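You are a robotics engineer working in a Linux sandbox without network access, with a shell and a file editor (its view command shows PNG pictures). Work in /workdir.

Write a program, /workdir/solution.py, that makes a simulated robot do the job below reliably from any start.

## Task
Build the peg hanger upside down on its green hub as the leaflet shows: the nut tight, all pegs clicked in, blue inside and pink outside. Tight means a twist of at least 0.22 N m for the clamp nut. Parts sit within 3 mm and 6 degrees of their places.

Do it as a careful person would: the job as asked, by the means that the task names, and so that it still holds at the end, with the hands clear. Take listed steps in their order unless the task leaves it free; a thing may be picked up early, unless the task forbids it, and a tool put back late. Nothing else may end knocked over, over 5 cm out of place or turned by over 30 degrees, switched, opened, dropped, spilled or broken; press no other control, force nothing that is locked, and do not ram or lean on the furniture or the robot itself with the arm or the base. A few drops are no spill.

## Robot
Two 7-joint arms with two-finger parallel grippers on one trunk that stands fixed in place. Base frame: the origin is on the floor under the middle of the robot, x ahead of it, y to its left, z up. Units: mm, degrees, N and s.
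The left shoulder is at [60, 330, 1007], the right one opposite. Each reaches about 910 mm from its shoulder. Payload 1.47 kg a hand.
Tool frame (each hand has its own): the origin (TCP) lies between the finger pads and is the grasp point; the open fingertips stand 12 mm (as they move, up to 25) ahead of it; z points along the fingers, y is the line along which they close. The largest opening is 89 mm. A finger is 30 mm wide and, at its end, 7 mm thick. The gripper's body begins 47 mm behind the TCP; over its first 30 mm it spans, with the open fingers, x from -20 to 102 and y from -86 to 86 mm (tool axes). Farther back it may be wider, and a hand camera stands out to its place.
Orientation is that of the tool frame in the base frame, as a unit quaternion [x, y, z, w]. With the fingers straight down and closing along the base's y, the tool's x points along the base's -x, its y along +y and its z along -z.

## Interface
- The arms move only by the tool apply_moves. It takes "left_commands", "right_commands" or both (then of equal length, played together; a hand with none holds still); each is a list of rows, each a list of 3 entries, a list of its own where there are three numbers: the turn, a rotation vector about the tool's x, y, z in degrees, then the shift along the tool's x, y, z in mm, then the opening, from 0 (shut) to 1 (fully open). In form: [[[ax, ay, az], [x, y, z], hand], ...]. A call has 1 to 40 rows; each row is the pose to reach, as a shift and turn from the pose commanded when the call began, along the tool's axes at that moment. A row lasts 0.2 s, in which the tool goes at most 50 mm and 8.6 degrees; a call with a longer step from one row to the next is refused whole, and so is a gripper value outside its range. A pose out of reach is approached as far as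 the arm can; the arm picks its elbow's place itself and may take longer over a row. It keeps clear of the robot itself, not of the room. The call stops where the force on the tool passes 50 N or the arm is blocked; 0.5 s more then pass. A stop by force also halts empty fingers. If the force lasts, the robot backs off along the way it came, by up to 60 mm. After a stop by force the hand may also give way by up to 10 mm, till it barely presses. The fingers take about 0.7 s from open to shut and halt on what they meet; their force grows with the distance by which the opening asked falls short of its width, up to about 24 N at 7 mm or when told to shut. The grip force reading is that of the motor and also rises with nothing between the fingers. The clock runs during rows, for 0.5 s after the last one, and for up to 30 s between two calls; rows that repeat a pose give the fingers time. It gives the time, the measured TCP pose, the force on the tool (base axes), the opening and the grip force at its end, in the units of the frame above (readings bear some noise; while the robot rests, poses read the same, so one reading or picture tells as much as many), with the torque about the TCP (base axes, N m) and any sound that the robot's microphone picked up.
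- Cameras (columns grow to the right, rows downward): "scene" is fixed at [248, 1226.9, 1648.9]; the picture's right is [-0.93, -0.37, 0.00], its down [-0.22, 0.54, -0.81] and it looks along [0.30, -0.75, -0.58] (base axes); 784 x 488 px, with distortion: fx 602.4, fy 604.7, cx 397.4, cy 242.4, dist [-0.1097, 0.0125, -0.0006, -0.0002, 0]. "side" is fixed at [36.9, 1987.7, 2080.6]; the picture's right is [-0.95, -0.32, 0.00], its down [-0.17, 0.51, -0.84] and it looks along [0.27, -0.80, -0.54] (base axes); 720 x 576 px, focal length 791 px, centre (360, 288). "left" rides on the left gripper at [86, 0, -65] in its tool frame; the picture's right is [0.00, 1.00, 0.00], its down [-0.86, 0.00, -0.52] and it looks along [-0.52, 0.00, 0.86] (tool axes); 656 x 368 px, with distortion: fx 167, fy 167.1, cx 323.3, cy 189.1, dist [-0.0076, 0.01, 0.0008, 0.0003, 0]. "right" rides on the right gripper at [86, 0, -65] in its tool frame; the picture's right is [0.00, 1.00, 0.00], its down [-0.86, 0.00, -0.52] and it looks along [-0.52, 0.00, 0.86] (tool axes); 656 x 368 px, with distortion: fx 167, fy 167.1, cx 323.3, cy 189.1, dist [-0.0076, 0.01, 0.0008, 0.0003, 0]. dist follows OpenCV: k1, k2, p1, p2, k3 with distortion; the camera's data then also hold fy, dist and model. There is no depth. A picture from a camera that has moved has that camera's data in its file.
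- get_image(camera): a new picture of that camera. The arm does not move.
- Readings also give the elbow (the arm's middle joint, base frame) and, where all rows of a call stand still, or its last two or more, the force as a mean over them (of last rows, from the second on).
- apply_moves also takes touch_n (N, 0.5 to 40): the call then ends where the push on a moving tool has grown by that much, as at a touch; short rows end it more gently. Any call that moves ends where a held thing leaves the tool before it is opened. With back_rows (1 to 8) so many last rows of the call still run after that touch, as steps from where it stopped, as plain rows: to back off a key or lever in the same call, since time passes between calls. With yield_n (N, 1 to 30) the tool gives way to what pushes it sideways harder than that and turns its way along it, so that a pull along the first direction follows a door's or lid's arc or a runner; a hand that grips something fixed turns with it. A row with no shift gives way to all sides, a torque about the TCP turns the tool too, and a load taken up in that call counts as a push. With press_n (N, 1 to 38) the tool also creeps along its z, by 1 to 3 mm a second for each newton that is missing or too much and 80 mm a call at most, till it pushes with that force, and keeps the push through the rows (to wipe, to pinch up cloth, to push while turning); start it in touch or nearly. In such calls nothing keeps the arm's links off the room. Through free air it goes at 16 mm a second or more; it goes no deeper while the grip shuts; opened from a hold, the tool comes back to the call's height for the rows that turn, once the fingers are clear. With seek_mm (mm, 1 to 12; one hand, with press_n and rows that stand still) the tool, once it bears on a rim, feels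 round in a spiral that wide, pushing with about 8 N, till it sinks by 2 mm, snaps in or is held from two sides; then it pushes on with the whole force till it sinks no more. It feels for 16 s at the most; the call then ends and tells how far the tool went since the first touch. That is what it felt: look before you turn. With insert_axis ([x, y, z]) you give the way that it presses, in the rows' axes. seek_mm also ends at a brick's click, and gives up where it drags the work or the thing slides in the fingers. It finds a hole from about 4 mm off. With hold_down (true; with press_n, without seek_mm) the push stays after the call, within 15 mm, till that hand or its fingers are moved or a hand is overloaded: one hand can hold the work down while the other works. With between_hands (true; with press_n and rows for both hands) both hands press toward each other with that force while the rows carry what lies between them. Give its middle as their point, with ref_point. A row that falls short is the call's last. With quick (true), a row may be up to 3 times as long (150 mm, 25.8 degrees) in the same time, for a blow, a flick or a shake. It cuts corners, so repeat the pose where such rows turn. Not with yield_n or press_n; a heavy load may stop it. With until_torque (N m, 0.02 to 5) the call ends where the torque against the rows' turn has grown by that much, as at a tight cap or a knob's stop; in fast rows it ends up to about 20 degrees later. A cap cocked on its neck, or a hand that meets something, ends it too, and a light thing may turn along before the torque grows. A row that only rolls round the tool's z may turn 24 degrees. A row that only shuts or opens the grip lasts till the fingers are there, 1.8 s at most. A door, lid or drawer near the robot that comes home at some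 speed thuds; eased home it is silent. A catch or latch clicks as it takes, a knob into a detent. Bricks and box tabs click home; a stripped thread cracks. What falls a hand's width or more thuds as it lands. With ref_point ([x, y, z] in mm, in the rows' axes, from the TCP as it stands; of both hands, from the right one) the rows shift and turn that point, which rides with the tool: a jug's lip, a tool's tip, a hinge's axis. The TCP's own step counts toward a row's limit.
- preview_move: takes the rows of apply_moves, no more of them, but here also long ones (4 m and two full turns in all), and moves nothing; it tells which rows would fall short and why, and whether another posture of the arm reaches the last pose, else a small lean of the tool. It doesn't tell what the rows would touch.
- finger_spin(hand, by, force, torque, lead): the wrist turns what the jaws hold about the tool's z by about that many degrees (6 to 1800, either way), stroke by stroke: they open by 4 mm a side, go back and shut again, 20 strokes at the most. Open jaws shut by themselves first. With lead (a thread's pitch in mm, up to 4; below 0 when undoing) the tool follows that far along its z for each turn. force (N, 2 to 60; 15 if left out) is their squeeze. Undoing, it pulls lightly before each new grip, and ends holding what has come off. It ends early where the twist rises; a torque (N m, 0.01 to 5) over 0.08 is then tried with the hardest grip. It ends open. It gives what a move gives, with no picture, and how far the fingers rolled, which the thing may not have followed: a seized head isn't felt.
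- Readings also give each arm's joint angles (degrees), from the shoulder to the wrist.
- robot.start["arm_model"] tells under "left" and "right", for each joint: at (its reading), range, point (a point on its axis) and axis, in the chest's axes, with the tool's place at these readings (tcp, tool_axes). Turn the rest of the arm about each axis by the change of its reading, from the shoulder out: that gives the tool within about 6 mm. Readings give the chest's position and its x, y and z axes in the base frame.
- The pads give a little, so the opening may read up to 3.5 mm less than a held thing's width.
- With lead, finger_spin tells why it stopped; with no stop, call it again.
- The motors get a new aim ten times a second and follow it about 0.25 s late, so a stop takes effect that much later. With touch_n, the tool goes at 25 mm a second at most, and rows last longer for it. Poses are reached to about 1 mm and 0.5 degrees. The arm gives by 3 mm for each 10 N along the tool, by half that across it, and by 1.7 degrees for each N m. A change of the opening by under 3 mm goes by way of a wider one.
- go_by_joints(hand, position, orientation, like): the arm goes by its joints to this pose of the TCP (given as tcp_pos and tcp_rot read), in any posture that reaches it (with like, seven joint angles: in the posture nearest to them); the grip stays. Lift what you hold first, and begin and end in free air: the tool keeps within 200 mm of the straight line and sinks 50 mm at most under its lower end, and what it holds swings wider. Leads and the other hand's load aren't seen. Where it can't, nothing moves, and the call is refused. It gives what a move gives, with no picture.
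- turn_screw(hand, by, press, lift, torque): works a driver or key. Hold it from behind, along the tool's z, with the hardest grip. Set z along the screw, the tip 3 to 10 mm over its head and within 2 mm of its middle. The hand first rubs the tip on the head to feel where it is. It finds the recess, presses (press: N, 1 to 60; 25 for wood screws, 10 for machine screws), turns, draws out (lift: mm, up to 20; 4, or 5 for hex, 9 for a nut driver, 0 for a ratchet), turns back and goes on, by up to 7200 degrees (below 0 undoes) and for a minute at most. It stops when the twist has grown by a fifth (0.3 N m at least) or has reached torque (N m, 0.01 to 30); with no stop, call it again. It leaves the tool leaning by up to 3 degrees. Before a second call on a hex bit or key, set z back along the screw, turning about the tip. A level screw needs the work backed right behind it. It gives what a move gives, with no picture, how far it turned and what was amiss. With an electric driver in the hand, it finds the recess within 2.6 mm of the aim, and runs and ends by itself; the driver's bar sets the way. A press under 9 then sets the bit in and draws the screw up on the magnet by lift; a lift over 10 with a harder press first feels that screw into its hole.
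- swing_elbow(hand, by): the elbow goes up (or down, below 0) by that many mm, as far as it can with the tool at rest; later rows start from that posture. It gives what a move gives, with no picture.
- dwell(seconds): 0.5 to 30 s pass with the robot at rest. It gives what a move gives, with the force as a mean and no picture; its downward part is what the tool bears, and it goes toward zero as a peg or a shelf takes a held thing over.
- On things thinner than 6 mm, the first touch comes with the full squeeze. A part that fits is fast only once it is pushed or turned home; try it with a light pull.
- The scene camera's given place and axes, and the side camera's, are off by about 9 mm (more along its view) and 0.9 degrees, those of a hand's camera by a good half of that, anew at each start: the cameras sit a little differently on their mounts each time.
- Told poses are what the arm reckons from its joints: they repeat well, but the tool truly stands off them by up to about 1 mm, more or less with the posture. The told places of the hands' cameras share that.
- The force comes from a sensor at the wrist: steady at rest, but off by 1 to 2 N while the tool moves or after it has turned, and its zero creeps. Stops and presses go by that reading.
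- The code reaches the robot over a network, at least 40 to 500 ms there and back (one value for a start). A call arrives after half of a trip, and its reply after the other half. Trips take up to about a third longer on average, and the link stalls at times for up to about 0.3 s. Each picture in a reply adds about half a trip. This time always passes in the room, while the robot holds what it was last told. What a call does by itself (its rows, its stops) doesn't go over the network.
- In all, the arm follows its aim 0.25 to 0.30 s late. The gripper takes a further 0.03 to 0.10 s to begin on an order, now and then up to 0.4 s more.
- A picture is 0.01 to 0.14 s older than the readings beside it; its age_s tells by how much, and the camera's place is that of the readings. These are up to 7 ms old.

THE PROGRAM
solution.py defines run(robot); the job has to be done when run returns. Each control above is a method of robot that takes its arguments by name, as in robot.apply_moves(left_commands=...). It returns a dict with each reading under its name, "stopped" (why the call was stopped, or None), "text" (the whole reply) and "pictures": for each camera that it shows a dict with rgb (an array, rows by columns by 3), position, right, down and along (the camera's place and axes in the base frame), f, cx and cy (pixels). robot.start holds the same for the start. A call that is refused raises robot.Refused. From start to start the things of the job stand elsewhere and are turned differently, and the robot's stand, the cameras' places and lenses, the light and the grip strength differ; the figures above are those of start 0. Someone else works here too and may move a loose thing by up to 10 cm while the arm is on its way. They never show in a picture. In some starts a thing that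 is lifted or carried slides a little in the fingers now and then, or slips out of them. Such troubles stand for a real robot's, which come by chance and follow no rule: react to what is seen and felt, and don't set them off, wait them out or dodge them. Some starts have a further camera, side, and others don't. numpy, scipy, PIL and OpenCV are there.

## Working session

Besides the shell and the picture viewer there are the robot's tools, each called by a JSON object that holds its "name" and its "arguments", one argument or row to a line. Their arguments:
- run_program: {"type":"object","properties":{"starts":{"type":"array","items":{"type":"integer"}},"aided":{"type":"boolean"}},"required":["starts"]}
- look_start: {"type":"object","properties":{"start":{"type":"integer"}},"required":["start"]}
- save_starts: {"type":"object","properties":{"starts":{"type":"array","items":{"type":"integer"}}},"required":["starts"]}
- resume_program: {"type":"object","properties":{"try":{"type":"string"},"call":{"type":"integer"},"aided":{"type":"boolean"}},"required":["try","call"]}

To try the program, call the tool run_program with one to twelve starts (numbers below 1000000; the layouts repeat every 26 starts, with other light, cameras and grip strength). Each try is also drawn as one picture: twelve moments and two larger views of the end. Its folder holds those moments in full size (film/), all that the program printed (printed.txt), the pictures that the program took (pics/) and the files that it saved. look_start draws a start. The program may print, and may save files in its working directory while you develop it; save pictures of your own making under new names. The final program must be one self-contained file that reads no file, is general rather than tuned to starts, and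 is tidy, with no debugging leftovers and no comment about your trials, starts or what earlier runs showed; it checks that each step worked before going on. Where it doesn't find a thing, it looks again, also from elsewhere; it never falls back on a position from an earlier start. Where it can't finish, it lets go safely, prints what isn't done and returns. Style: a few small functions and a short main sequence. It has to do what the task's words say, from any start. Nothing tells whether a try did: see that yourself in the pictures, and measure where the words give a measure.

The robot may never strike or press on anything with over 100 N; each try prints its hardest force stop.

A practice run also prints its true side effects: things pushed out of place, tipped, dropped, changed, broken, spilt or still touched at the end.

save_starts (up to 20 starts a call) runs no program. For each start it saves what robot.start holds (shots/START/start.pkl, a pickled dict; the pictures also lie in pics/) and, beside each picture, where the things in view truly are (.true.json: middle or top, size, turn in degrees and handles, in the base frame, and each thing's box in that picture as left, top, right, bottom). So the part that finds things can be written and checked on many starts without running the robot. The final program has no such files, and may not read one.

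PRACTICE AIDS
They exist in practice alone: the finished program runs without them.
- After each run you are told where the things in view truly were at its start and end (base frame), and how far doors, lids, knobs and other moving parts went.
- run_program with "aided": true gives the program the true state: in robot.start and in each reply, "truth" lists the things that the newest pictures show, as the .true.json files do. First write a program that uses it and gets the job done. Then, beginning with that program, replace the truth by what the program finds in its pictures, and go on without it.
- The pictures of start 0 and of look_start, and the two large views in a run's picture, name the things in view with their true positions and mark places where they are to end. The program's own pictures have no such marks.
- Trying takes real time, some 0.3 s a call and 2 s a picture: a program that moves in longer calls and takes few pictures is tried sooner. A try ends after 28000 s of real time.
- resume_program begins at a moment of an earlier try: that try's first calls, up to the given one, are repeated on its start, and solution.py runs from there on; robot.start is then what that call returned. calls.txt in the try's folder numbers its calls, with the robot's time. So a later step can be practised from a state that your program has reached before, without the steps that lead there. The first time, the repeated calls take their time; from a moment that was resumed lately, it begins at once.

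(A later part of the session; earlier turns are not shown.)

```bash
cd /workdir; cat src/a_head.py src/b_picture.py src/c_hand.py src/d_parts.py
```

```text
"""Builds the peg hanger on its hub: five arms, the clamp nut, five blue and five pink pegs.

Poses are 4 x 4 matrices in the base frame (mm, degrees). Every place is measured with the hand
cameras; only the sizes of the kit's parts and of the gripper are given.
"""
import copy
import functools
import itertools
import re
from collections import namedtuple

import cv2
import numpy as np
from scipy import ndimage
from scipy.optimize import least_squares, linear_sum_assignment
from scipy.spatial import ConvexHull, KDTree
from scipy.spatial.transform import Rotation

X, Y, Z = np.eye(3)


# ---------------------------------------------------------------- poses

def shift(x=0.0, y=0.0, z=0.0):
    pose = np.eye(4)
    pose[:3, 3] = x, y, z
    return pose


def turn(axis, degrees):
    """Rotation about a unit axis; an array of angles gives a stack of poses."""
    a = np.radians(degrees)[..., None, None]
    cross = np.zeros((4, 4))
    cross[:3, :3] = np.cross(np.eye(3), axis)
    return np.eye(4) + np.sin(a) * cross + (1 - np.cos(a)) * (cross @ cross)


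def screw(numbers):
    """Pose from six numbers, a shift and a rotation vector; rows of them give a stack of poses."""
    pose = np.tile(np.eye(4), numbers.shape[:-1] + (1, 1))
    pose[..., :3, 3], pose[..., :3, :3] = numbers[..., :3], Rotation.from_rotvec(numbers[..., 3:6], degrees=True).as_matrix()
    return pose


def unscrew(pose):
    return np.r_[pose[:3, 3], Rotation.from_matrix(pose[:3, :3]).as_rotvec(degrees=True)]


def flat(x, y, z, yaw=0.0):
    return shift(x, y, z) @ turn(Z, yaw)


def about(frame, motion):
    """A motion that is given in a frame's own axes, in the axes of the base."""
    return frame @ motion @ inv(frame)


def inv(pose):
    return np.linalg.inv(pose)


def apply(pose, points):
    """Points moved by a pose, or by each of a stack of poses."""
    return np.asarray(points, float) @ pose[..., :3, :3].swapaxes(-1, -2) + (place(pose)[:, None] if pose.ndim > 2 else place(pose))


def place(pose):
    return pose[..., :3, 3]


def bearing(vector):
    return np.degrees(np.arctan2(vector[..., 1], vector[..., 0]))


def apart(a, b):
    return np.linalg.norm(place(a)[..., :2] - place(b)[..., :2], axis=-1)


def sine(degrees):
    return abs(np.sin(np.radians(degrees)))


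def grid(*axes):
    return np.stack(np.meshgrid(*axes, indexing="ij"), -1).astype(float)


def ring(degrees):
    a = np.radians(degrees)
    return np.stack([np.cos(a), np.sin(a), 0 * a], -1)


# ---------------------------------------------------------------- pictures

TABLE_BROWN, LEEWAY, FAR = np.array([79, 61, 48.5]), 5, 1e4
CONTRAST = {"green": (-1, 1, 0), "wood": (0.8, 0.8, -1), "white": (0, 0, 1), "blue": (-1, 0, 1), "pink": (0.6, -1.2, 0.9)}


class Picture:
    """A white-balanced picture of a hand's camera; black stands for what it doesn't show."""

    def __init__(self, data, hand):
        axes = np.array([data["right"], data["down"], data["along"]], float).T
        self.told = shift(*data["position"])
        self.told[:3, :3] = Rotation.from_matrix(axes).as_matrix()
        self.hand, self.pose = hand, self.told @ screw(hand.mount)
        self.focal = np.array([data["f"], data.get("fy", data["f"])])
        self.centre = np.array([data["cx"], data["cy"]])
        self.lens = np.array(data.get("dist", np.zeros(5)), float)
        self.raw, self.balance = np.asarray(data["rgb"], np.uint8), np.float32(hand.balance)
        body = gripper(round(hand.width))
        self.fingers, self.brim = apply(hand.pose, body[body[:, 2] > -46]), apply(hand.pose, (30, 0, -47))

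    def distance(self, points):
        return np.linalg.norm(points - place(self.pose), axis=-1)

    def project(self, points):
        local = (points - place(self.pose)) @ self.pose[:3, :3]
        depth = np.maximum(local[..., 2], 1e-3)
        x, y = np.clip(local[..., 0] / depth, -3, 3), np.clip(local[..., 1] / depth, -3, 3)
        k1, k2, p1, p2, k3 = self.lens
        r2 = np.minimum(x * x + y * y, 6)
        gain = 1 + r2 * (k1 + r2 * (k2 + r2 * k3))
        bent = [x * gain + 2 * p1 * x * y + p2 * (r2 + 2 * x * x),
                y * gain + 2 * p2 * x * y + p1 * (r2 + 2 * y * y)]
        return np.stack(bent, -1) * self.focal + self.centre

    def colours(self, pixels):
        rows = pixels.reshape(-1, pixels.shape[-2], 2).astype(np.float32)
        found = [cv2.remap(np.float32(self.raw), part, None, cv2.INTER_CUBIC) for part in np.array_split(rows, len(rows) // 30000 + 1)]
        return np.maximum(np.concatenate(found), 0).reshape(pixels.shape[:-1] + (3,)) * self.balance

    def sample(self, points):
        return self.colours(self.project(points))

    def depths(self, points, radius=3.6):
        """For each pixel the distance to the nearest of the balls round the points, in steps of 4 mm up to FAR."""
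        image, pixels = np.full(self.raw.shape[:2], 255, np.uint8), self.project(points).round().astype(int)
        seen, distances = ((pixels >= 0) & (pixels < image.shape[::-1])).all(1), self.distance(points)
        stretch = 1 + (((pixels - self.centre) / self.focal) ** 2).sum(1)
        sizes = np.clip(radius * self.focal[0] * stretch / distances, 2, 2.5 * radius).round()
        for size in np.unique(sizes[seen]):
            dots, chosen = np.full_like(image, 255), seen & (sizes == size)
            np.minimum.at(dots, tuple(pixels[chosen].T[::-1]), np.uint8(np.minimum(distances[chosen] / 4, 254)))
            image = np.minimum(image, cv2.erode(dots, round_kernel(size)))
        return np.where(image < 255, 4 * np.float32(image), FAR)

    def covered(self, points, radius=3.6):
        return self.depths(points, radius) < FAR

    def blacked(self, mask):
        other = copy.copy(self)
        other.raw = self.raw * ~mask[..., None]
        return other

    def without(self, points=()):
        """A copy that is black where the gripper or these points stand in the way."""
        mask = self.covered(np.r_[np.reshape(points, (-1, 3)), self.fingers])
        mask[int(self.project(self.brim)[1]):] = True
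        return self.blacked(mask)


def round_kernel(radius):
    return cv2.getStructuringElement(cv2.MORPH_ELLIPSE, (2 * int(radius) + 1,) * 2)


def ramp(value, low, high):
    return np.clip((value - low) / (high - low), 0, 1)


def share(colour, rgb):
    """How well, from 0 to 1, each pixel fits a named colour."""
    red, green, blue = np.moveaxis(np.log(rgb + 6), -1, 0)
    u, v, light = green - red, blue - green, rgb.max(-1)
    if colour == "green":
        return ramp(u, 0.1, 0.25) * ramp(v, -0.08, -0.18) * ramp(light, 25, 40)
    if colour == "blue":
        return ramp(u + v, 0.08, 0.25) * ramp(v, 0, 0.08) * ramp(u, -0.04, 0.04) * ramp(light, 20, 35)
    if colour == "pink":
        return ramp(u, -0.25, -0.4) * ramp(v, -0.06, 0.06) * ramp(light, 30, 50)
    if colour == "wood":
        return ramp(u, -0.05, -0.15) * ramp(v, -0.22, -0.32) * ramp(rgb[..., 1], 66, 82)
    if colour == "table":
        return ramp(u, -0.06, -0.12) * ramp(v, 0.04, -0.01) * ramp(rgb[..., 1], 140, 120)
    return ramp(rgb.min(-1), 60, 88) * ramp(np.hypot(u, v + 0.04), 0.22, 0.13)


def votes(colour, rgb):
    """For each pixel a vote, from -1 for the table to 1 for the colour, and its weight."""
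    miss = share("table", rgb)
    hit = share(colour, rgb) * (1 - miss)
    return np.stack([hit - miss, np.maximum(hit + miss, np.float32(0.3) * (rgb.max(-1) > 1))], -1)


def find_edges(picture, pose, piece, reach):
    """Looks within reach mm of a convex piece's outline for the places where its colour ends.

    Gives the outline's points in the piece's frame, the pixels of the edges, the outline's normals
    in the picture, and which of the points have an edge.
    """
    corners, colour, normal, is_hole = piece
    pixels = picture.project(apply(pose, corners))
    hull = cv2.convexHull(pixels.astype(np.float32), returnPoints=False)[:, 0]
    hull = np.r_[hull, hull[0]]
    sides = np.diff(pixels[hull], axis=0)
    run = np.r_[0, np.cumsum(np.linalg.norm(sides, axis=1) + 1e-6)]
    count = int(np.clip(run[-1] / 3, 16, 90))
    at = (np.arange(count) + 0.5) * run[-1] / count
    points = np.stack([np.interp(at, run, values) for values in corners[hull].T], 1)
    out = (sides / np.diff(run)[:, None])[np.searchsorted(run, at) - 1, ::-1] * [1, -1] * (-1 if is_hole else 1)
    pixels = picture.project(apply(pose, points))
    span = np.clip(reach * picture.focal[0] / picture.distance(apply(pose, points)), 1.2, 14)
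    steps = np.arange(-span.max() - 3, span.max() + 3, 0.25)
    rgb = picture.colours(pixels[:, None] + out[:, None] * steps[:, None])
    drop = -ndimage.gaussian_filter1d(rgb @ CONTRAST["white" if is_hole else colour], 3, order=1) * 4
    rows, best = np.arange(count), np.where(abs(steps) <= span[:, None], drop, -1e9).argmax(1)
    before, peak, after = (drop[rows, best + k] for k in (-1, 0, 1))
    offset = steps[best] + 0.125 * (before - after) / np.minimum(before - 2 * peak + after, -1e-6)
    inside, outside = rgb[rows, best - 9], rgb[rows, best + 9]
    good = (peak > 4) & (peak >= np.maximum(before, after)) & (share(colour, inside) > 0.4) & (outside.max(1) > 0.5)
    if colour != "white" and not is_hole:
        good &= (share(colour, outside) < 0.6) & (np.ptp(outside, axis=1) > 0.12 * outside.max(1))
    if normal is not None:
        good &= (place(picture.pose) - apply(pose, points)) @ pose[:3, :3] @ normal > 0.35 * picture.distance(apply(pose, points))
    return points, pixels + out * offset[:, None], out, good


def fit(model, spread, reaches):
    """Fits numbers, each expected within its spread of zero and never beyond LEEWAY times that, to edges.

    model(numbers) yields (picture, pose, piece). Gives the numbers and, for each piece, the share
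    of its outline that lies on an edge in the end.
    """
    def misses(trial):
        return [((picture.project(apply(pose, points[good])) - pixels[good]) * out[good]).sum(1)
                for (picture, pose, _), (points, pixels, out, good) in zip(model(trial), found)]

    spread, units = np.array(spread, float), np.zeros(len(spread))
    for reach in reaches:
        found = [find_edges(*outline, reach) for outline in model(spread * units)]
        units = units + least_squares(lambda step: np.concatenate(misses(spread * (units + step)) + [0.5 * (units + step)]), 0 * units,
                                      bounds=(np.minimum(-LEEWAY - units, -0.01), np.maximum(LEEWAY - units, 0.01)),
                                      loss="soft_l1" if reach > 2 else "cauchy", f_scale=0.4, max_nfev=25).x
    return spread * units, np.array([(abs(miss) < 0.8).sum() / len(edges[0]) for miss, edges in zip(misses(spread * units), found)])


# ---------------------------------------------------------------- hands

CAMERA = shift(86, 0, -65) @ turn(Y, -31)
FINGERTIP = 24


class Trouble(Exception):
    """A step didn't work."""


def pointing(yaw, tilt=0.0):
    """Fingers down with the camera on the side of yaw, then tilted so that they point that way."""
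    return turn(Z, yaw) @ turn(X, 180) @ turn(Y, tilt)


class Hand:
    """One arm with its gripper and its camera.

    grip is the tool's pose in the frame of the held part; sound tells whether a peg last snapped in or popped out.
    """

    def __init__(self, robot, name):
        self.robot, self.name, self.side = robot, name, 1 if name == "left" else -1
        model, chest = robot.start["arm_model"][name], np.array(robot.start["chest position"])
        self.zero, self.limits = np.array(model["at"]), np.array(model["range"])
        self.points = np.array(model["point"]) + chest
        self.axes = np.array(model["axis"]) / np.linalg.norm(model["axis"], axis=1, keepdims=True)
        self.zero_pose = shift(*(model["tcp"] + chest))
        self.zero_pose[:3, :3] = Rotation.from_matrix(np.transpose(model["tool_axes"])).as_matrix()
        self.shoulder = self.points[0]
        self.home = shift(*self.shoulder + [270, 190 * self.side, 50]) @ pointing(0)
        self.balance, self.mount, self.opening, self.sound = None, np.zeros(6), 89.0, None
        self.held = self.hold = self.grip = None
        self.read(robot.start)

    def read(self, reply):
        self.pose = shift(*reply[self.name + "_tcp_pos"])
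        self.pose[:3, :3] = Rotation.from_quat(reply[self.name + "_tcp_rot"]).as_matrix()
        self.width, self.joints = reply[self.name + "_grip_width"], np.array(reply[self.name + "_joint angles"])
        self.text = reply["text"]
        self.sound = [self.sound, *re.findall("snap|pop", self.text)][-1]
        if self.held:
            self.held.pose = self.pose @ inv(self.grip)
            if self.width < 4:
                self.held = None
                raise Trouble("a part slipped out of the fingers")
        return reply["stopped"]

    def forward(self, joints):
        """Tool poses for rows of joint angles, with each joint's point and axis."""
        frame, points, axes = np.tile(np.eye(4), (len(joints), 1, 1)), [], []
        for point, axis, angle in zip(self.points, self.axes, (joints - self.zero).T):
            points.append(frame[:, :3] @ np.r_[point, 1])
            axes.append(frame[:, :3, :3] @ axis)
            frame = frame @ (shift(*point) @ turn(axis, angle) @ shift(*-point))
        return frame @ self.zero_pose, np.stack(points, 1), np.stack(axes, 1)

    def solve(self, poses, like=None):
        """Joint angles for a stack of poses, with the elbow up or like given ones, and whether each is well within reach."""
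        poses = np.reshape(poses, (-1, 4, 4))
        joints = np.tile([0, 30, 0, 75, 0, 60, 0.0] if like is None else like, (len(poses), 1))
        if like is None:
            joints[:, 0] = np.sign(self.axes[0, 2]) * bearing(place(poses) - 200 * poses[:, :3, 2] - self.shoulder)
            roll = inv(self.forward(joints)[0]) @ poses
            joints[:, 6] = np.sign(self.axes[0, 2]) * bearing(roll[:, :2, 0] + roll[:, 1::-1, 1] * [1, -1])
        for _ in range(16):
            tools, points, axes = self.forward(joints)
            twist = Rotation.from_matrix(poses[:, :3, :3] @ tools[:, :3, :3].transpose(0, 2, 1)).as_rotvec()
            error = np.c_[(place(poses) - place(tools)) / 300, twist]
            slope = np.concatenate([np.cross(axes, place(tools)[:, None] - points) / 300, axes], 2)
            slope[:, 2] = 0
            step = slope @ np.linalg.solve(slope.transpose(0, 2, 1) @ slope + 1e-3 * np.eye(6), error[..., None])
            joints += np.degrees(step[..., 0]) / np.maximum(1, abs(step).max(1) / 0.45)
            joints[:, 3] = np.maximum(joints[:, 3], 33)
        if like is None:
            joints[:, 6] = (joints[:, 6] + 180) % 360 - 180
        inside = ((joints > self.limits[:, 0] + 6) & (joints < self.limits[:, 1] - 6)).all(1)
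        return joints, inside & (np.linalg.norm(error, axis=1) < 0.002)

    def reaches(self, poses, rise=0):
        """Which poses of a stack are within reach, also when lifted by rise."""
        poses = np.reshape(poses, (-1, 4, 4))
        good = np.linalg.norm(place(poses) - 250 * poses[:, :3, 2] - self.shoulder, axis=1) < 790
        for height in {0, rise}:
            if good.any():
                good[good] = self.solve(shift(z=height) @ poses[good])[1]
        return good

    def raised(self, pose, height):
        """The pose lifted to a height and drawn in toward the shoulder as far as the reach asks for."""
        inward = ring(bearing(self.shoulder - place(pose)))
        poses = np.array([shift(*inward[:2] * way, max(height - pose[2, 3], 0)) @ pose for way in range(0, 120, 4)])
        return poses[self.reaches(poses).argmax()]

    def swing(self, goal):
        """Goes by the joints, in legs so short that the robot has no other way to choose; tells whether it was stopped."""
        ends = np.linspace(self.joints, goal, 2 + int(abs(goal - self.joints).max() / 55))
        for joints, way in zip(ends[1:], np.linspace(ends[:-1], ends[1:], 9, axis=1)):
            poses = self.forward(way)[0]
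            try:
                stopped = self.read(self.robot.go_by_joints(hand=self.name, position=place(poses[-1]).tolist(), like=joints.tolist(),
                                                            orientation=Rotation.from_matrix(poses[-1, :3, :3]).as_quat().tolist()))
            except self.robot.Refused:
                stopped = self.move(*poses[1:])
            if stopped:
                return True

    def move(self, *poses, opening=None, step=30.0, rest=0, **options):
        """Goes through the poses in straight lines; tells why the call was stopped, if it was."""
        self.opening = self.opening if opening is None else opening
        rows, last = [], np.zeros(6)
        for pose in poses or [self.pose]:
            goal = unscrew(inv(self.pose) @ pose)
            count = 1 + int(max(np.linalg.norm(goal[:3] - last[:3]) / step, np.linalg.norm(goal[3:] - last[3:]) / 7))
            rows += [[row[3:].tolist(), row[:3].tolist(), self.opening / 89]
                     for row in np.linspace(last, goal, count + 1)[1:]]
            last = goal
        rows += rows[-1:] * rest
        return self.read(self.robot.apply_moves(**{self.name + "_commands": rows}, **options))

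    def press(self, force, rest=2, **options):
        """Pushes straight down, however the tool is tilted."""
        return self.move(rest=rest, press_n=force, insert_axis=(-self.pose[2, :3]).tolist(), **options)

    def body(self):
        """Points of the gripper and of what it holds, in the tool frame."""
        held = apply(inv(self.grip), SHAPES[self.held.kind]) if self.held else np.zeros((0, 3))
        return np.r_[gripper(round(self.width)), held]

    def picture(self):
        """A new picture; the first one, which shows mostly table, sets the white balance."""
        data = self.robot.get_image(camera=self.name)["pictures"][self.name]
        if self.balance is None:
            rgb = data["rgb"].reshape(-1, 3)
            self.balance = TABLE_BROWN / np.median(rgb[rgb[:, 0] > 1.3 * rgb[:, 2] + 3], 0)
        return Picture(data, self)


# ---------------------------------------------------------------- shapes

def solid(*boxes, step=4.0):
    """Points that fill boxes, each given as x from, x to, y from, y to, z from, z to."""
    return np.concatenate([grid(*(np.linspace(low, high, 2 + int((high - low) / step))
                                  for low, high in zip(box[::2], box[1::2]))).reshape(-1, 3) for box in boxes])


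def disc(radius, low, high):
    points = solid((-radius, radius, -radius, radius, low, high))
    return points[np.hypot(points[:, 0], points[:, 1]) < radius + 1]


@functools.lru_cache(None)
def gripper(opening):
    """Points of the gripper, the camera and the wrist in the tool frame."""
    h = opening / 2
    link = solid((-8, 8, 0, 38, -8, 0), step=6)
    link[:, 2] -= link[:, 1] * (0.5 + opening / 150)
    half = np.r_[solid((-15, 15, h, h + 7, 14, 24), (-15, 15, h, h + 13, -15, 14), (-15, 15, h, h + 16, -47, -15), step=6),
                 link + [0, h + 15, -16],
                 solid((-25, 32, 0, 55, -80, -46), (-38, 38, 0, 55, -170, -80), (-58, -30, 0, 19, -125, -78),
                       (38, 110, 0, 18, -125, -88), (70, 110, 0, 18, -88, -62), (-52, 52, 0, 52, -290, -150), step=11)]
    return np.r_[half, half * [1, -1, 1]].astype(np.float32)


# An arm's origin is under its root hole, the nut's under its middle, a peg's at the tip of its stem.
SOCKETS = {"blue": 73, "pink": 131}
SHAPES = {"arm": solid((-10, 143, -9, 9, 0, 13)), "nut": np.r_[disc(36, 0, 4), disc(16, 4, 22)],
          **dict.fromkeys(SOCKETS, solid((-2, 2, -2, 2, 0, 9), (-8, 8, -6, 6, 9, 45), (-6, 6, -6, 6, 45, 81)))}
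COUNTS = {"arm": 5, "nut": 1, "blue": 5, "pink": 5}
NAMES = {"hub": "hub", "arm": "hanger arm", "nut": "clamp nut", "blue": "blue peg", "pink": "pink peg"}
ARM_TOP, BOSS_TOP, STEM, RACK_HEIGHT = 12, 14, 9, 16

# The hub's origin is the middle of its upper face, with x along a spoke of the jig.
PIN_RADIUS, JIG_HEIGHT = 27.5, 73.5
SPOKES = turn(Z, np.arange(5) * 72.0)
JIG = np.concatenate([disc(46, -6, 10), disc(5, 0, 24), solid((-60, 60, -60, 60, -17, -6), (-4, 4, -18, 18, -70, -17))] + [
    apply(spoke, solid((0, 175, -14, 14, -17, -6), (75, 175, -6, 6, -6, 0), (143, 157, -7, 7, -JIG_HEIGHT, -17)))
    for spoke in SPOKES])
SHAPES["hub"] = disc(46, 0, 0)


def block(*box):
    return grid(box[:2], box[2:4], box[4:]).reshape(-1, 3)


def circles(radius, *heights, x=0.0):
    return np.concatenate([radius * ring(np.arange(0, 360, 6)) + [x, 0, z] for z in heights])


# Convex pieces, whose outlines show on an upright part (PIECES) or on one that lies in any way; flat ones have a normal.
Piece = namedtuple("Piece", "corners colour normal is_hole", defaults=(None, False))
PIECES = {"hub": [Piece(circles(46, -4.3, 0), "green")] + [Piece(apply(spoke, block(80, 175, -14, 14, -17, -6.3)), "wood") for spoke in SPOKES],
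          "arm": [Piece(block(-10, 143, -9, 9, ARM_TOP, ARM_TOP), "white", Z), Piece(circles(4.35, ARM_TOP), "white", Z, True)] +
                 [Piece(circles(3.2, BOSS_TOP, x=x), "white", Z, True) for x in SOCKETS.values()],
          "nut": [Piece(circles(36, 0, 4), "green"), Piece(circles(3.5, 22), "green", Z, True)],
          "socket": [Piece(circles(3.2, STEM), "white", Z, True)],
          **{colour: [Piece(np.r_[circles(6.7, STEM, 12), block(-8.5, 8.5, -6, 6, 23, 23), block(-3.5, 3.5, -6, 6, 80.3, 80.3)], colour)]
             for colour in SOCKETS}}
SOLIDS = {"arm": [Piece(block(-10, 143, -9, 9, 0, ARM_TOP), "white")] + [Piece(circles(8, ARM_TOP, BOSS_TOP, x=x), "white") for x in SOCKETS.values()],
          "nut": [Piece(circles(36, 0, 4), "green"), Piece(circles(16.7, 4, 22), "green")],
          **{colour: PIECES[colour] + [Piece(circles(2.8, 0, STEM), colour)] for colour in SOCKETS}}
ALL_PIECES = {kind: solids + PIECES[kind][1:] for kind, solids in SOLIDS.items()}
ALL_PIECES["arm"] += [Piece(circles(radius, 0, x=x), "white", -Z, True) for x, radius in ((0, 4.35), (73, 3.2), (131, 3.2))]
COLOURS = {kind: pieces[0].colour for kind, pieces in PIECES.items()}

# The frame in a part's middle, with x along its length or its axis.
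MIDDLES = {"arm": shift(66.5, 0, 6), "nut": shift(z=6) @ turn(Y, -90), **dict.fromkeys(SOCKETS, shift(z=41) @ turn(Y, -90))}


def rests(kind, *ways):
    """A part's poses at rest over the origin, from the height, pitch and roll of its middle."""
    return np.array([shift(z=height) @ turn(Y, pitch) @ turn(X, roll) @ inv(MIDDLES[kind]) for height, pitch, roll in ways])


# Upright comes first: for a peg, as it stands in the rack.
RESTS = {"arm": rests("arm", (6, 0, 0), (9, 0, 90), (9, 0, -90), (8, 0, 180)), "nut": rests("nut", (6, -90, 0), (16, 90, 0)),
         **{colour: rests(colour, (48, -90, 0), (7, 4, 0), (7, 4, 180), (7, 1, 90), (7, 1, -90)) for colour in SOCKETS}}


class Part:
    def __init__(self, kind, pose):
        self.kind, self.name, self.pose, self.mounted = kind, NAMES[kind], pose, False

    def points(self):
        return apply(self.pose, SHAPES[self.kind])

    def middle(self):
        return place(self.pose @ MIDDLES[self.kind])

    def rest(self):
        """Which way of resting is nearest to the part's pose."""
        return np.argmax(RESTS[self.kind][:, 2, :3] @ self.pose[2, :3])

    def off(self, pose):
        """How far the part's axis is from where it would be at a pose."""
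        ends = apply(MIDDLES[self.kind], [60 * X, -60 * X])
        return np.linalg.norm(apply(pose, ends) - apply(self.pose, ends), axis=1).max()


class Heights:
    """A map of how high things stand over the table and how far down they reach, with a margin round them."""

    def __init__(self, points, table):
        self.table, self.tops, self.bottoms = table, np.full((700, 900), table, np.float32), np.full((700, 900), 1e4, np.float32)
        np.maximum.at(self.tops, self.cells(points), points[:, 2])
        np.minimum.at(self.bottoms, self.cells(points), points[:, 2])
        self.tops, self.bottoms = cv2.dilate(self.tops, round_kernel(2)), cv2.erode(self.bottoms, round_kernel(2))

    def cells(self, points):
        return (np.clip(points[..., 0] / 2 + 0.5, 0, 699).astype(int),
                np.clip(points[..., 1] / 2 + 450.5, 0, 899).astype(int))

    def over(self, points):
        return points[..., 2] - self.tops[self.cells(points)]

    def room(self, poses, points):
        """The least height of the points over the map, at any of the poses."""
        return self.over(apply(np.reshape(poses, (-1, 4, 4)), points)).min()

    def hits(self, points):
        """Which points are neither over nor under the things."""
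        return (self.over(points) < 1.5) & (np.maximum(points[..., 2] + 4 - self.bottoms[self.cells(points)], self.table + 1 - points[..., 2]) > 0)
```

```bash
cd /workdir; cat src/e_see.py src/e2_stray.py src/f_bench.py
```

```text
# ---------------------------------------------------------------- finding things

def plane(middle, half, z, cell=2.0):
    """A level grid of points round a middle, half mm to each side."""
    half = np.broadcast_to(half, 2)
    return grid(*(np.arange(m - h, m + h, cell) for m, h in zip(middle, half)), [z])[:, :, 0]


def from_above(pictures, points, colour):
    """At each point, from -1 where the pictures show the table there to 1 where they show the colour."""
    total = sum(votes(colour, picture.sample(points)) / picture.distance(points)[..., None] ** 2 for picture in pictures)
    return np.float32(total[..., 0] / (total[..., 1] + 1e-12))


def peaks(scores, least, spacing):
    """The cells of a map's local maxima, the best first."""
    scores = ndimage.gaussian_filter(scores.astype(float), 0.7)
    cells, found = np.argwhere((scores == ndimage.maximum_filter(scores, spacing)) & (scores > least)), []
    for cell in sorted(map(tuple, cells), key=lambda cell: -scores[cell]):
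        if all(abs(np.subtract(cell, other)).max() > spacing / 2 for other in found):
            found.append(cell)
    return found


def match(image, inside, around):
    return cv2.filter2D(image, -1, inside / inside.sum() - around / around.sum(), borderType=cv2.BORDER_CONSTANT)


def find_hub(pictures):
    """The hub roughly: a green disc in a wooden surround at the same place in all pictures."""
    radius, best = np.linalg.norm(plane((0, 0), 66, 0, 4), axis=-1), (0, None)
    for z in range(600, 950, 10):
        points = plane((600, 0), (350, 500), z, 4)
        rgb = np.array([picture.sample(points) for picture in pictures])
        image = (share("green", rgb) - share("wood", rgb)).mean(0).astype(np.float32)
        scores = match(image, radius < 44, (radius > 48) & (radius < 60))
        best = max(best, (scores.max(), tuple(points.reshape(-1, 3)[scores.argmax()])))
    if best[0] < 0.7:
        return None
    hubs = flat(*best[1]) @ turn(Z, np.arange(-36, 36.0))
    rails = np.concatenate([apply(spoke, solid((85, 165, -10, 10, -4, -4))) for spoke in SPOKES])
    return max(hubs, key=lambda hub: sum(share("wood", p.sample(apply(hub, rails))).sum() for p in pictures))


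def calibrate(hand, pictures, hub):
    """Finds the hub and the camera's error on its mount together, from views of the hub all round."""
    def model(numbers):
        for picture in pictures:
            picture.pose = picture.told @ screw(numbers[:6])
            yield from ((picture, hub @ flat(*numbers[6:]), piece) for piece in PIECES["hub"])

    numbers, met = fit(model, [6, 6, 6, 0.6, 0.6, 0.6, 10, 10, 10, 3], (12, 6, 3, 1.5))
    hand.mount = numbers[:6]
    return hub @ flat(*numbers[6:]), met.mean()


def find_tall(pictures, hub):
    """Points on top of big pale things beyond the hub, such as the leaflet, which leans back from its foot."""
    pictures = [picture.without(apply(hub, JIG)) for picture in pictures]
    points = plane(place(hub)[:2] + [350, 0], (250, 800), hub[2, 3] - JIG_HEIGHT, 4)
    image = from_above(pictures, points, "white")
    nearest_seen = ndimage.distance_transform_edt(image == 0, return_distances=False, return_indices=True)
    pale = ndimage.binary_opening(image[tuple(nearest_seen)] > 0.1, np.ones((7, 7)))
    pale = np.maximum.accumulate(ndimage.binary_propagation(ndimage.binary_erosion(pale, np.ones((13, 13))), mask=pale))
    points[..., 2] += np.minimum(4 + 2.2 * 4 * pale.cumsum(0), 280)
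    return points[pale]


def measure(pictures, pose, pieces, spread, frame=None):
    """Fits a thing's pose to its pieces' outlines, and tells what share of each was met in each picture.

    spread holds how far off the pose may be along and about the axes of its own frame, or of the given one.
    """
    free, frame = np.flatnonzero(spread), pose if frame is None else frame
    moved = lambda numbers: about(frame, screw(numbers @ np.eye(6)[free])) @ pose
    numbers, met = fit(lambda numbers: ((picture, moved(numbers), piece) for picture in pictures for piece in pieces),
                       np.array(spread)[free], (5, 2.5, 1.2))
    return moved(numbers), met.reshape(len(pictures), -1)


def best_fit(pictures, poses, pieces, spread, frame=None):
    """Measures from each of several first guesses in the pictures that show most; gives the best, and how well each piece was met."""
    corners = apply(poses[0], pieces[0].corners)
    inside = np.linspace(corners, corners.mean(0), 4)
    near = sorted(pictures, key=lambda picture: -((picture.sample(inside).max(-1) > 1) / picture.distance(inside)).sum())[:4]
    fits = [measure(near, pose, pieces, spread, frame) for pose in poses]
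    return max(((pose, met.max(0)) for pose, met in fits), key=lambda result: result[1].sum())


def is_there(part, met):
    """Whether enough of a part's outline was met, and of an upright arm one of the holes."""
    return met[0] > 0.22 and (part.kind != "arm" or part.rest() or met[1:].max() > 0.3)


def find_arms(pictures, points):
    image, offsets = from_above(pictures, points + ARM_TOP * Z, "white"), plane((1, 1), 91, 0)
    yaws, scores, found = np.arange(0, 180, 4), [], []
    for yaw in yaws:
        along, across, _ = np.moveaxis(abs(offsets @ turn(Z, yaw)[:3, :3]), -1, 0)
        scores.append(match(image, (along < 76) & (across < 8), (along < 88) & (across < 24) & ((along > 79) | (across > 16))))
    for cell in peaks(np.max(scores, 0), 1.15, 13):
        middle = flat(*points[cell], yaws[np.argmax([score[cell] for score in scores])])
        if all(abs(apply(inv(arm), place(middle))[1]) > 12 or apart(arm @ shift(66.5), middle) > 110 for arm in found):
            pose, met = best_fit(pictures, middle @ turn(Z, [0, 180]) @ shift(-66.5), PIECES["arm"], (5, 3, 0, 0, 0, 3))
            if min(met[0], met[1:].max()) > 0.3:
                found.append(pose)
    return found


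def find_nuts(pictures, points):
    radius = np.linalg.norm(plane((1, 1), 57, 0), axis=-1)
    scores = match(from_above(pictures, points + 4 * Z, "green"), radius < 35, (radius > 40) & (radius < 52))
    fits = [best_fit(pictures, [shift(*points[cell])], PIECES["nut"], (5, 5, 0, 0, 0, 0)) for cell in peaks(scores, 1.2, 35)]
    return [pose for pose, met in fits if met[0] > 0.3]


def find_pegs(pictures, points, colour):
    """Pegs that stand in the rack: their colour fills the same upright line in all pictures."""
    points = points[::2, ::2] + [0, 0, RACK_HEIGHT - STEM]
    scores = np.mean([from_above(pictures, points + z * Z, colour) for z in (25, 42, 58, 75)], 0)
    fits = [best_fit(pictures, shift(*points[cell]) @ turn(Z, [0, 60, 120]), PIECES[colour], (3, 3, 0, 0, 0, 20))
            for cell in peaks(scores, 0.6, 9)]
    return [pose for pose, met in fits if met[0] > 0.4]


def find_upright(pictures, points, kind):
    """The parts of a kind that rest upright: a fit that lets them lean or rise doesn't move them."""
    poses = find_pegs(pictures, points, kind) if kind in SOCKETS else (find_arms if kind == "arm" else find_nuts)(pictures, points)
    return [part for part in (Part(kind, pose) for pose in poses)
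            if part.off(best_fit(pictures, [part.pose], PIECES[kind], (2, 2, 2, 3, 3, 3), part.pose @ MIDDLES[kind])[0]) < 4]


def find_table(pictures, points):
    """The lines that bound the table's top."""
    bare = ndimage.binary_opening(from_above(pictures, points, "white") < -0.6, iterations=12)
    return ConvexHull(cv2.boxPoints(cv2.minAreaRect(points[bare][:, :2].astype(np.float32)))).equations


def carve(pictures, points, colour, known):
    """At each point, from -1 where the pictures look through it at the table to 1 where all show the colour; known points hide."""
    total = np.tile(np.float32([0, 0.5]), points.shape[:-1] + (1,))
    for picture in pictures:
        image = np.dstack([votes(colour, picture.raw * picture.balance), picture.depths(known) + 8])
        for layer, sums in zip(points, total):
            found = cv2.remap(image, np.float32(picture.project(layer)), None, cv2.INTER_LINEAR)
            sums += found[..., :2] * (picture.distance(layer)[..., None] < found[..., 2:])
    return total[..., 0] / total[..., 1]


def search(filled, points, kind):
    """The part that best fills a carved grid, low down and with nothing round it, by rounds of random trials; and its score."""
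    random, shape, low, cell = np.random.default_rng(0), apply(inv(MIDDLES[kind]), SHAPES[kind]), points[0, 0, 0], np.ptp(points[:2, 0, 0, 0])
    around = solid(np.c_[shape.min(0) - 9, shape.max(0) + 9].ravel())
    samples = random.choice(shape, 90), random.choice(around[abs(KDTree(shape).query(around)[0] - 8) < 2], 60)
    weights = np.maximum(filled.ravel(), 0.01).astype(float) ** 8
    middles = screw(np.c_[random.choice(points.reshape(-1, 3), 8000, p=weights / weights.sum()), random.normal(0, 180, (8000, 3))])
    for size in (12, 9, 7, 5, 4, 3, 2, 1.5, 1, 0.7):
        middles[:, 2, 3] += np.maximum(low[2] - apply(middles, samples[0])[..., 2].min(1), 0)
        cover, spill = (ndimage.map_coordinates(filled, (apply(middles, sample) - low).T / cell, order=1).mean(0) for sample in samples)
        scores = cover - 0.5 * np.maximum(spill, 0) - (middles[:, 2, 3] - low[2]) / 1000
        best = middles[np.argsort(-scores)[:int(12 * size)]]
        middles = np.r_[best, random.choice(best, 2500) @ screw(random.normal(0, size, (2500, 6)) * [1, 0.4, 0.4, 3, 1, 1])]
    return Part(kind, best[0] @ inv(MIDDLES[kind])), scores.max()


def measure_stray(pictures, part, table):
    """Fits a part that may lie in any way from each way round, and lays it level if it nearly is; tells whether it is there."""
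    def attempt(end, roll):
        middle = flat(*part.middle(), bearing(end * along)) @ turn(Y, -np.degrees(np.arcsin(end * along[2]))) @ turn(X, roll)
        may_roll = 15 * (part.kind == "arm" or abs(along[2]) > 0.7)
        return measure(pictures, middle @ inv(MIDDLES[part.kind]), ALL_PIECES[part.kind], (6, 3, 3, may_roll, 3, 3), middle)

    along = (part.pose @ MIDDLES[part.kind])[:3, 0]
    fits = [attempt(end, roll) for end in (1, -1) for roll in (range(0, 360, 45) if part.kind == "arm" else (0, 90))]
    part.pose, met = max(fits, key=lambda result: result[1].mean(0).sum() + 0.1 * result[0][2, 2])
    part.fits = sorted(-f[1].mean(0).sum() for f in fits); part.free = part.pose; part.met = met
    rest = RESTS[part.kind][part.rest()]
    frame = part.pose @ inv(rest)
    level = flat(*place(frame)[:2], table, bearing(frame[:3, 0])) @ rest
    part.pose = level if part.off(level) < 5 else part.pose
    return met[:, 0].max() > 0.3


# ---------------------------------------------------------------- the bench

# Views: the yaw, distance and lean of the camera; for the loose parts, first the place beside the hub.
HUB_VIEWS = [(0, 260, 25), (-140, 190, 0), (-70, 170, 0), (0, 160, 35), (70, 170, 0), (100, 200, 30), (140, 190, 0)]
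CHECK_VIEWS = [[(-80, 210, 10), (0, 230, 0), (80, 210, 10)], [(140, 260, 0), (40, 240, 30), (-40, 240, 30), (-140, 260, 0)]]
TABLE_VIEWS = [[(-30, 150, 0, 300, 10), (-30, 330, 80, 270, 20), (-30, 330, 0, 340, 0), (-30, 330, -80, 270, 20)],
               [(130, 150, 0, 260, 10), (100, 450, 0, 280, 10), (-130, 480, 120, 280, 0), (-130, 120, -120, 260, 0),
                (-50, 60, -60, 260, 35), (0, 80, 0, 280, 40), (0, 0, 135, 240, -50), (0, 0, 65, 240, -50)]]
CLOSE_VIEWS = [(-135, 180, -40), (-45, 180, -40), (0, 200, -15), (45, 180, -40), (135, 180, -40)]


class Bench:
    """What is known of the things on the table, and the hands' ways over them."""

    def __init__(self, robot):
        self.hands = [Hand(robot, "left"), Hand(robot, "right")]
        self.hub, self.table, self.outline = None, 0.0, None
        self.fixed, self.parts, self.holes = np.zeros((0, 3)), [], []

    def other(self, hand):
        return self.hands[hand is self.hands[0]]

    def nearest(self, part):
        return min(self.hands, key=lambda hand: apart(hand.pose, part.pose))

    def loose(self, kind):
        return [part for part in self.parts if part.kind == kind and not part.mounted]

    def missing(self, kind):
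        return COUNTS[kind] - sum(part.kind == kind for part in self.parts)

    def from_edge(self, points):
        return -(points[..., :2] @ self.outline[:, :2].T + self.outline[:, 2]).max(-1)

    def is_open(self, points):
        """Which points are over the table and not over the leaflet."""
        leaflet = Heights(self.tall, self.table)
        return (self.from_edge(points) > 0) & (leaflet.tops[leaflet.cells(points)] < self.table + 25)

    def points(self, *skipped):
        return np.concatenate([self.fixed] + [part.points() for part in self.parts if part not in skipped])

    def heights(self, *skipped, under=1e4):
        points = self.points(*skipped)
        return Heights(points[points[:, 2] < self.table + under], self.table)

    def swing(self, hand, goal):
        """Swings a hand to a pose or over it, rising first as far as the way there needs."""
        tops = self.heights(hand.held)
        for height in min(hand.pose[2, 3], goal[2, 3]) + np.arange(0, 400, 15):
            start = hand.raised(hand.pose, height)
            way = np.linspace(hand.solve(start, hand.joints)[0][0], hand.solve(hand.raised(goal, height))[0][0], 50)
            if tops.room(hand.forward(way)[0], hand.body()) > 18:
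                break
        else:
            raise Trouble("there is no free way for the hand")
        if np.linalg.norm(place(start) - place(hand.pose)) > 3:
            hand.move(start)
        if hand.swing(way[-1]):
            raise Trouble("the hand didn't get through")

    def park(self, *hands):
        for hand in hands:
            if apart(hand.pose, hand.home) > 20:
                self.swing(hand, hand.home)

    def travel(self, hand, *poses, opening=None):
        """Takes a hand through poses in free air, with the other one out of the way."""
        self.park(self.other(hand))
        self.swing(hand, poses[0])
        if opening is not None or np.linalg.norm(place(poses[-1]) - place(hand.pose)) > 4:
            hand.move(*poses, opening=opening, step=20)

    def view(self, hand, target, yaw, distance, lean):
        """A picture of a point; the camera leans and backs off as much more as reach and room ask for."""
        tops, away = self.heights(hand.held), flat(*target, bearing(target - hand.shoulder))
        for more, back in sorted(itertools.product(range(-20, 50, 5), range(0, 150, 30)), key=lambda way: abs(way[0]) + way[1]):
            pose = away @ turn(Y, -more) @ pointing(yaw, lean) @ shift(z=-distance - back) @ inv(CAMERA)
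            if hand.reaches(pose)[0] and tops.room(pose, hand.body()) > 30:
                self.travel(hand, pose, opening=None if hand.held or hand.opening == 89 else 89)
                break
        return hand.picture()

    def hide(self, picture, part):
        """The picture without what stands between the camera and a part."""
        own, others = part.points(), self.points(part)[len(self.fixed) if part is self.hub else 0:]
        others = others[others[:, 2] > own[:, 2].min() + 11]
        nearest = KDTree(picture.project(own)).query(picture.project(others))[1]
        return picture.without(others[picture.distance(others) < picture.distance(own)[nearest]])

    def find_hub(self):
        """Finds the hub, the table's height and the leaflet, and calibrates both cameras on the hub."""
        self.park(*self.hands)
        for x, z in ((520, 90), (420, 130)):
            overview = []
            for hand, y in itertools.product(self.hands, (-280, 0)):
                self.travel(hand, shift(*hand.shoulder + [x, y * hand.side, z]) @ pointing(0) @ inv(CAMERA))
                overview.append(hand.picture())
            rough = find_hub(overview)
            if rough is not None:
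                break
        else:
            raise Trouble("the hub isn't to be seen")
        self.set_hub(rough, overview)
        pictures = {hand: [picture for picture in overview if picture.hand is hand] +
                    [self.view(hand, place(rough), *view) for view in HUB_VIEWS] for hand in self.hands[::-1]}
        (first, first_met), (second, second_met) = (calibrate(hand, views, rough) for hand, views in pictures.items())
        if min(first_met, second_met) < 0.2:
            raise Trouble("the views of the hub don't agree")
        self.set_hub(first @ screw(unscrew(inv(first) @ second) / 2), overview)
        return [picture for views in pictures.values() for picture in views[:4] + views[-1:]]

    def set_hub(self, pose, overview):
        self.hub, self.table = Part("hub", pose), pose[2, 3] - JIG_HEIGHT
        self.tall = find_tall(overview, pose)
        self.fixed = np.r_[apply(pose, JIG), self.tall]

    def locate(self, pictures, kind, middle, half, cell):
        """The likeliest part of a kind, other than the known ones, in the room round a middle; and its score."""
        alike = np.concatenate([self.tall] + [part.points() for part in self.parts + [self.hub] if COLOURS[part.kind] == COLOURS[kind]])
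        top, points = plane(middle[:2], 800, self.table, 4), plane(middle[:2], half, self.table, cell)[:, :, None]
        top, room = top[self.is_open(top) & (self.from_edge(top) > 8)], points + np.arange(0, 160, cell)[:, None] * Z
        pictures = [picture.without().blacked(picture.covered(alike, 9) | ~picture.covered(top)) for picture in pictures]
        return search(np.where(self.is_open(points), carve(pictures, room, COLOURS[kind], self.points()), -1), room, kind)

    def look_closer(self, guess, pictures):
        """Finds a part that may lie in any way from close by, and adds it to the known ones; the new views join the pictures."""
        hand = min(self.hands, key=lambda hand: np.linalg.norm(guess.middle() - hand.shoulder))
        self.parts.append(guess)
        close = [self.view(hand, guess.middle(), *view) for view in CLOSE_VIEWS]
        pictures += close
        part, score = self.locate(close, guess.kind, self.parts.pop().middle(), 110, 2.5)
        found = (score > 0.1 and measure_stray([self.hide(picture, part) for picture in close], part, self.table)
                 and all(np.linalg.norm(part.middle() - other.middle()) > 9 for other in self.parts))
        note("fine", round(score, 2), found, "rest", part.rest(), np.round(getattr(part, "fits", [0])[:3], 1), part=part.pose, kind=part.kind)
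        self.parts += [part] * bool(found)
        return found

    def find_strays(self, pictures, kind):
        """Looks all over the table for missing parts that may lie in any way."""
        for _ in range(self.missing(kind) + 2):
            if self.missing(kind) < 1:
                return
            guess, score = self.locate(pictures, kind, place(self.hub.pose) + 50, (330, 720), 4)
            note("coarse", kind, round(score, 2), part=guess.pose, kind=kind)
            if score < 0.1:
                return
            self.look_closer(guess, pictures)

    def survey(self, pictures=()):
        """Finds all loose parts anew; while some are missing, it looks again from elsewhere."""
        mounted, pictures = [part for part in self.parts if part.mounted], list(pictures)
        hidden = np.concatenate([apply(self.hub.pose, JIG)] + [part.points() for part in mounted])
        points = plane(place(self.hub.pose)[:2] + 50, (330, 720), self.table)
        for views in TABLE_VIEWS:
            for hand in sorted(self.hands, key=lambda hand: -apart(hand.pose, hand.home)):
                pictures += [self.view(hand, place(self.hub.pose) + [x, y * hand.side, -JIG_HEIGHT], yaw * hand.side, *view)
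                             for x, y, yaw, *view in views]
            clear = [picture.without(hidden) for picture in pictures]
            self.outline = find_table(clear, points) if self.outline is None else self.outline
            self.parts = mounted + [part for kind in COUNTS if len([part for part in mounted if part.kind == kind]) < COUNTS[kind]
                                    for part in find_upright(clear, points, kind) if self.is_open(part.middle())]
            if not any(self.missing(kind) > 0 for kind in COUNTS):
                break
        for part in self.parts:
            if part.kind in SOCKETS and not part.mounted and all(apart(part.pose, hole) > 10 for hole in self.holes):
                self.holes.append(part.pose)
                self.fixed = np.r_[self.fixed, solid((-24, 24, -24, 24, 0, RACK_HEIGHT)) + [*place(part.pose)[:2], self.table]]
        for kind in COUNTS:
            self.find_strays(pictures, kind)
```

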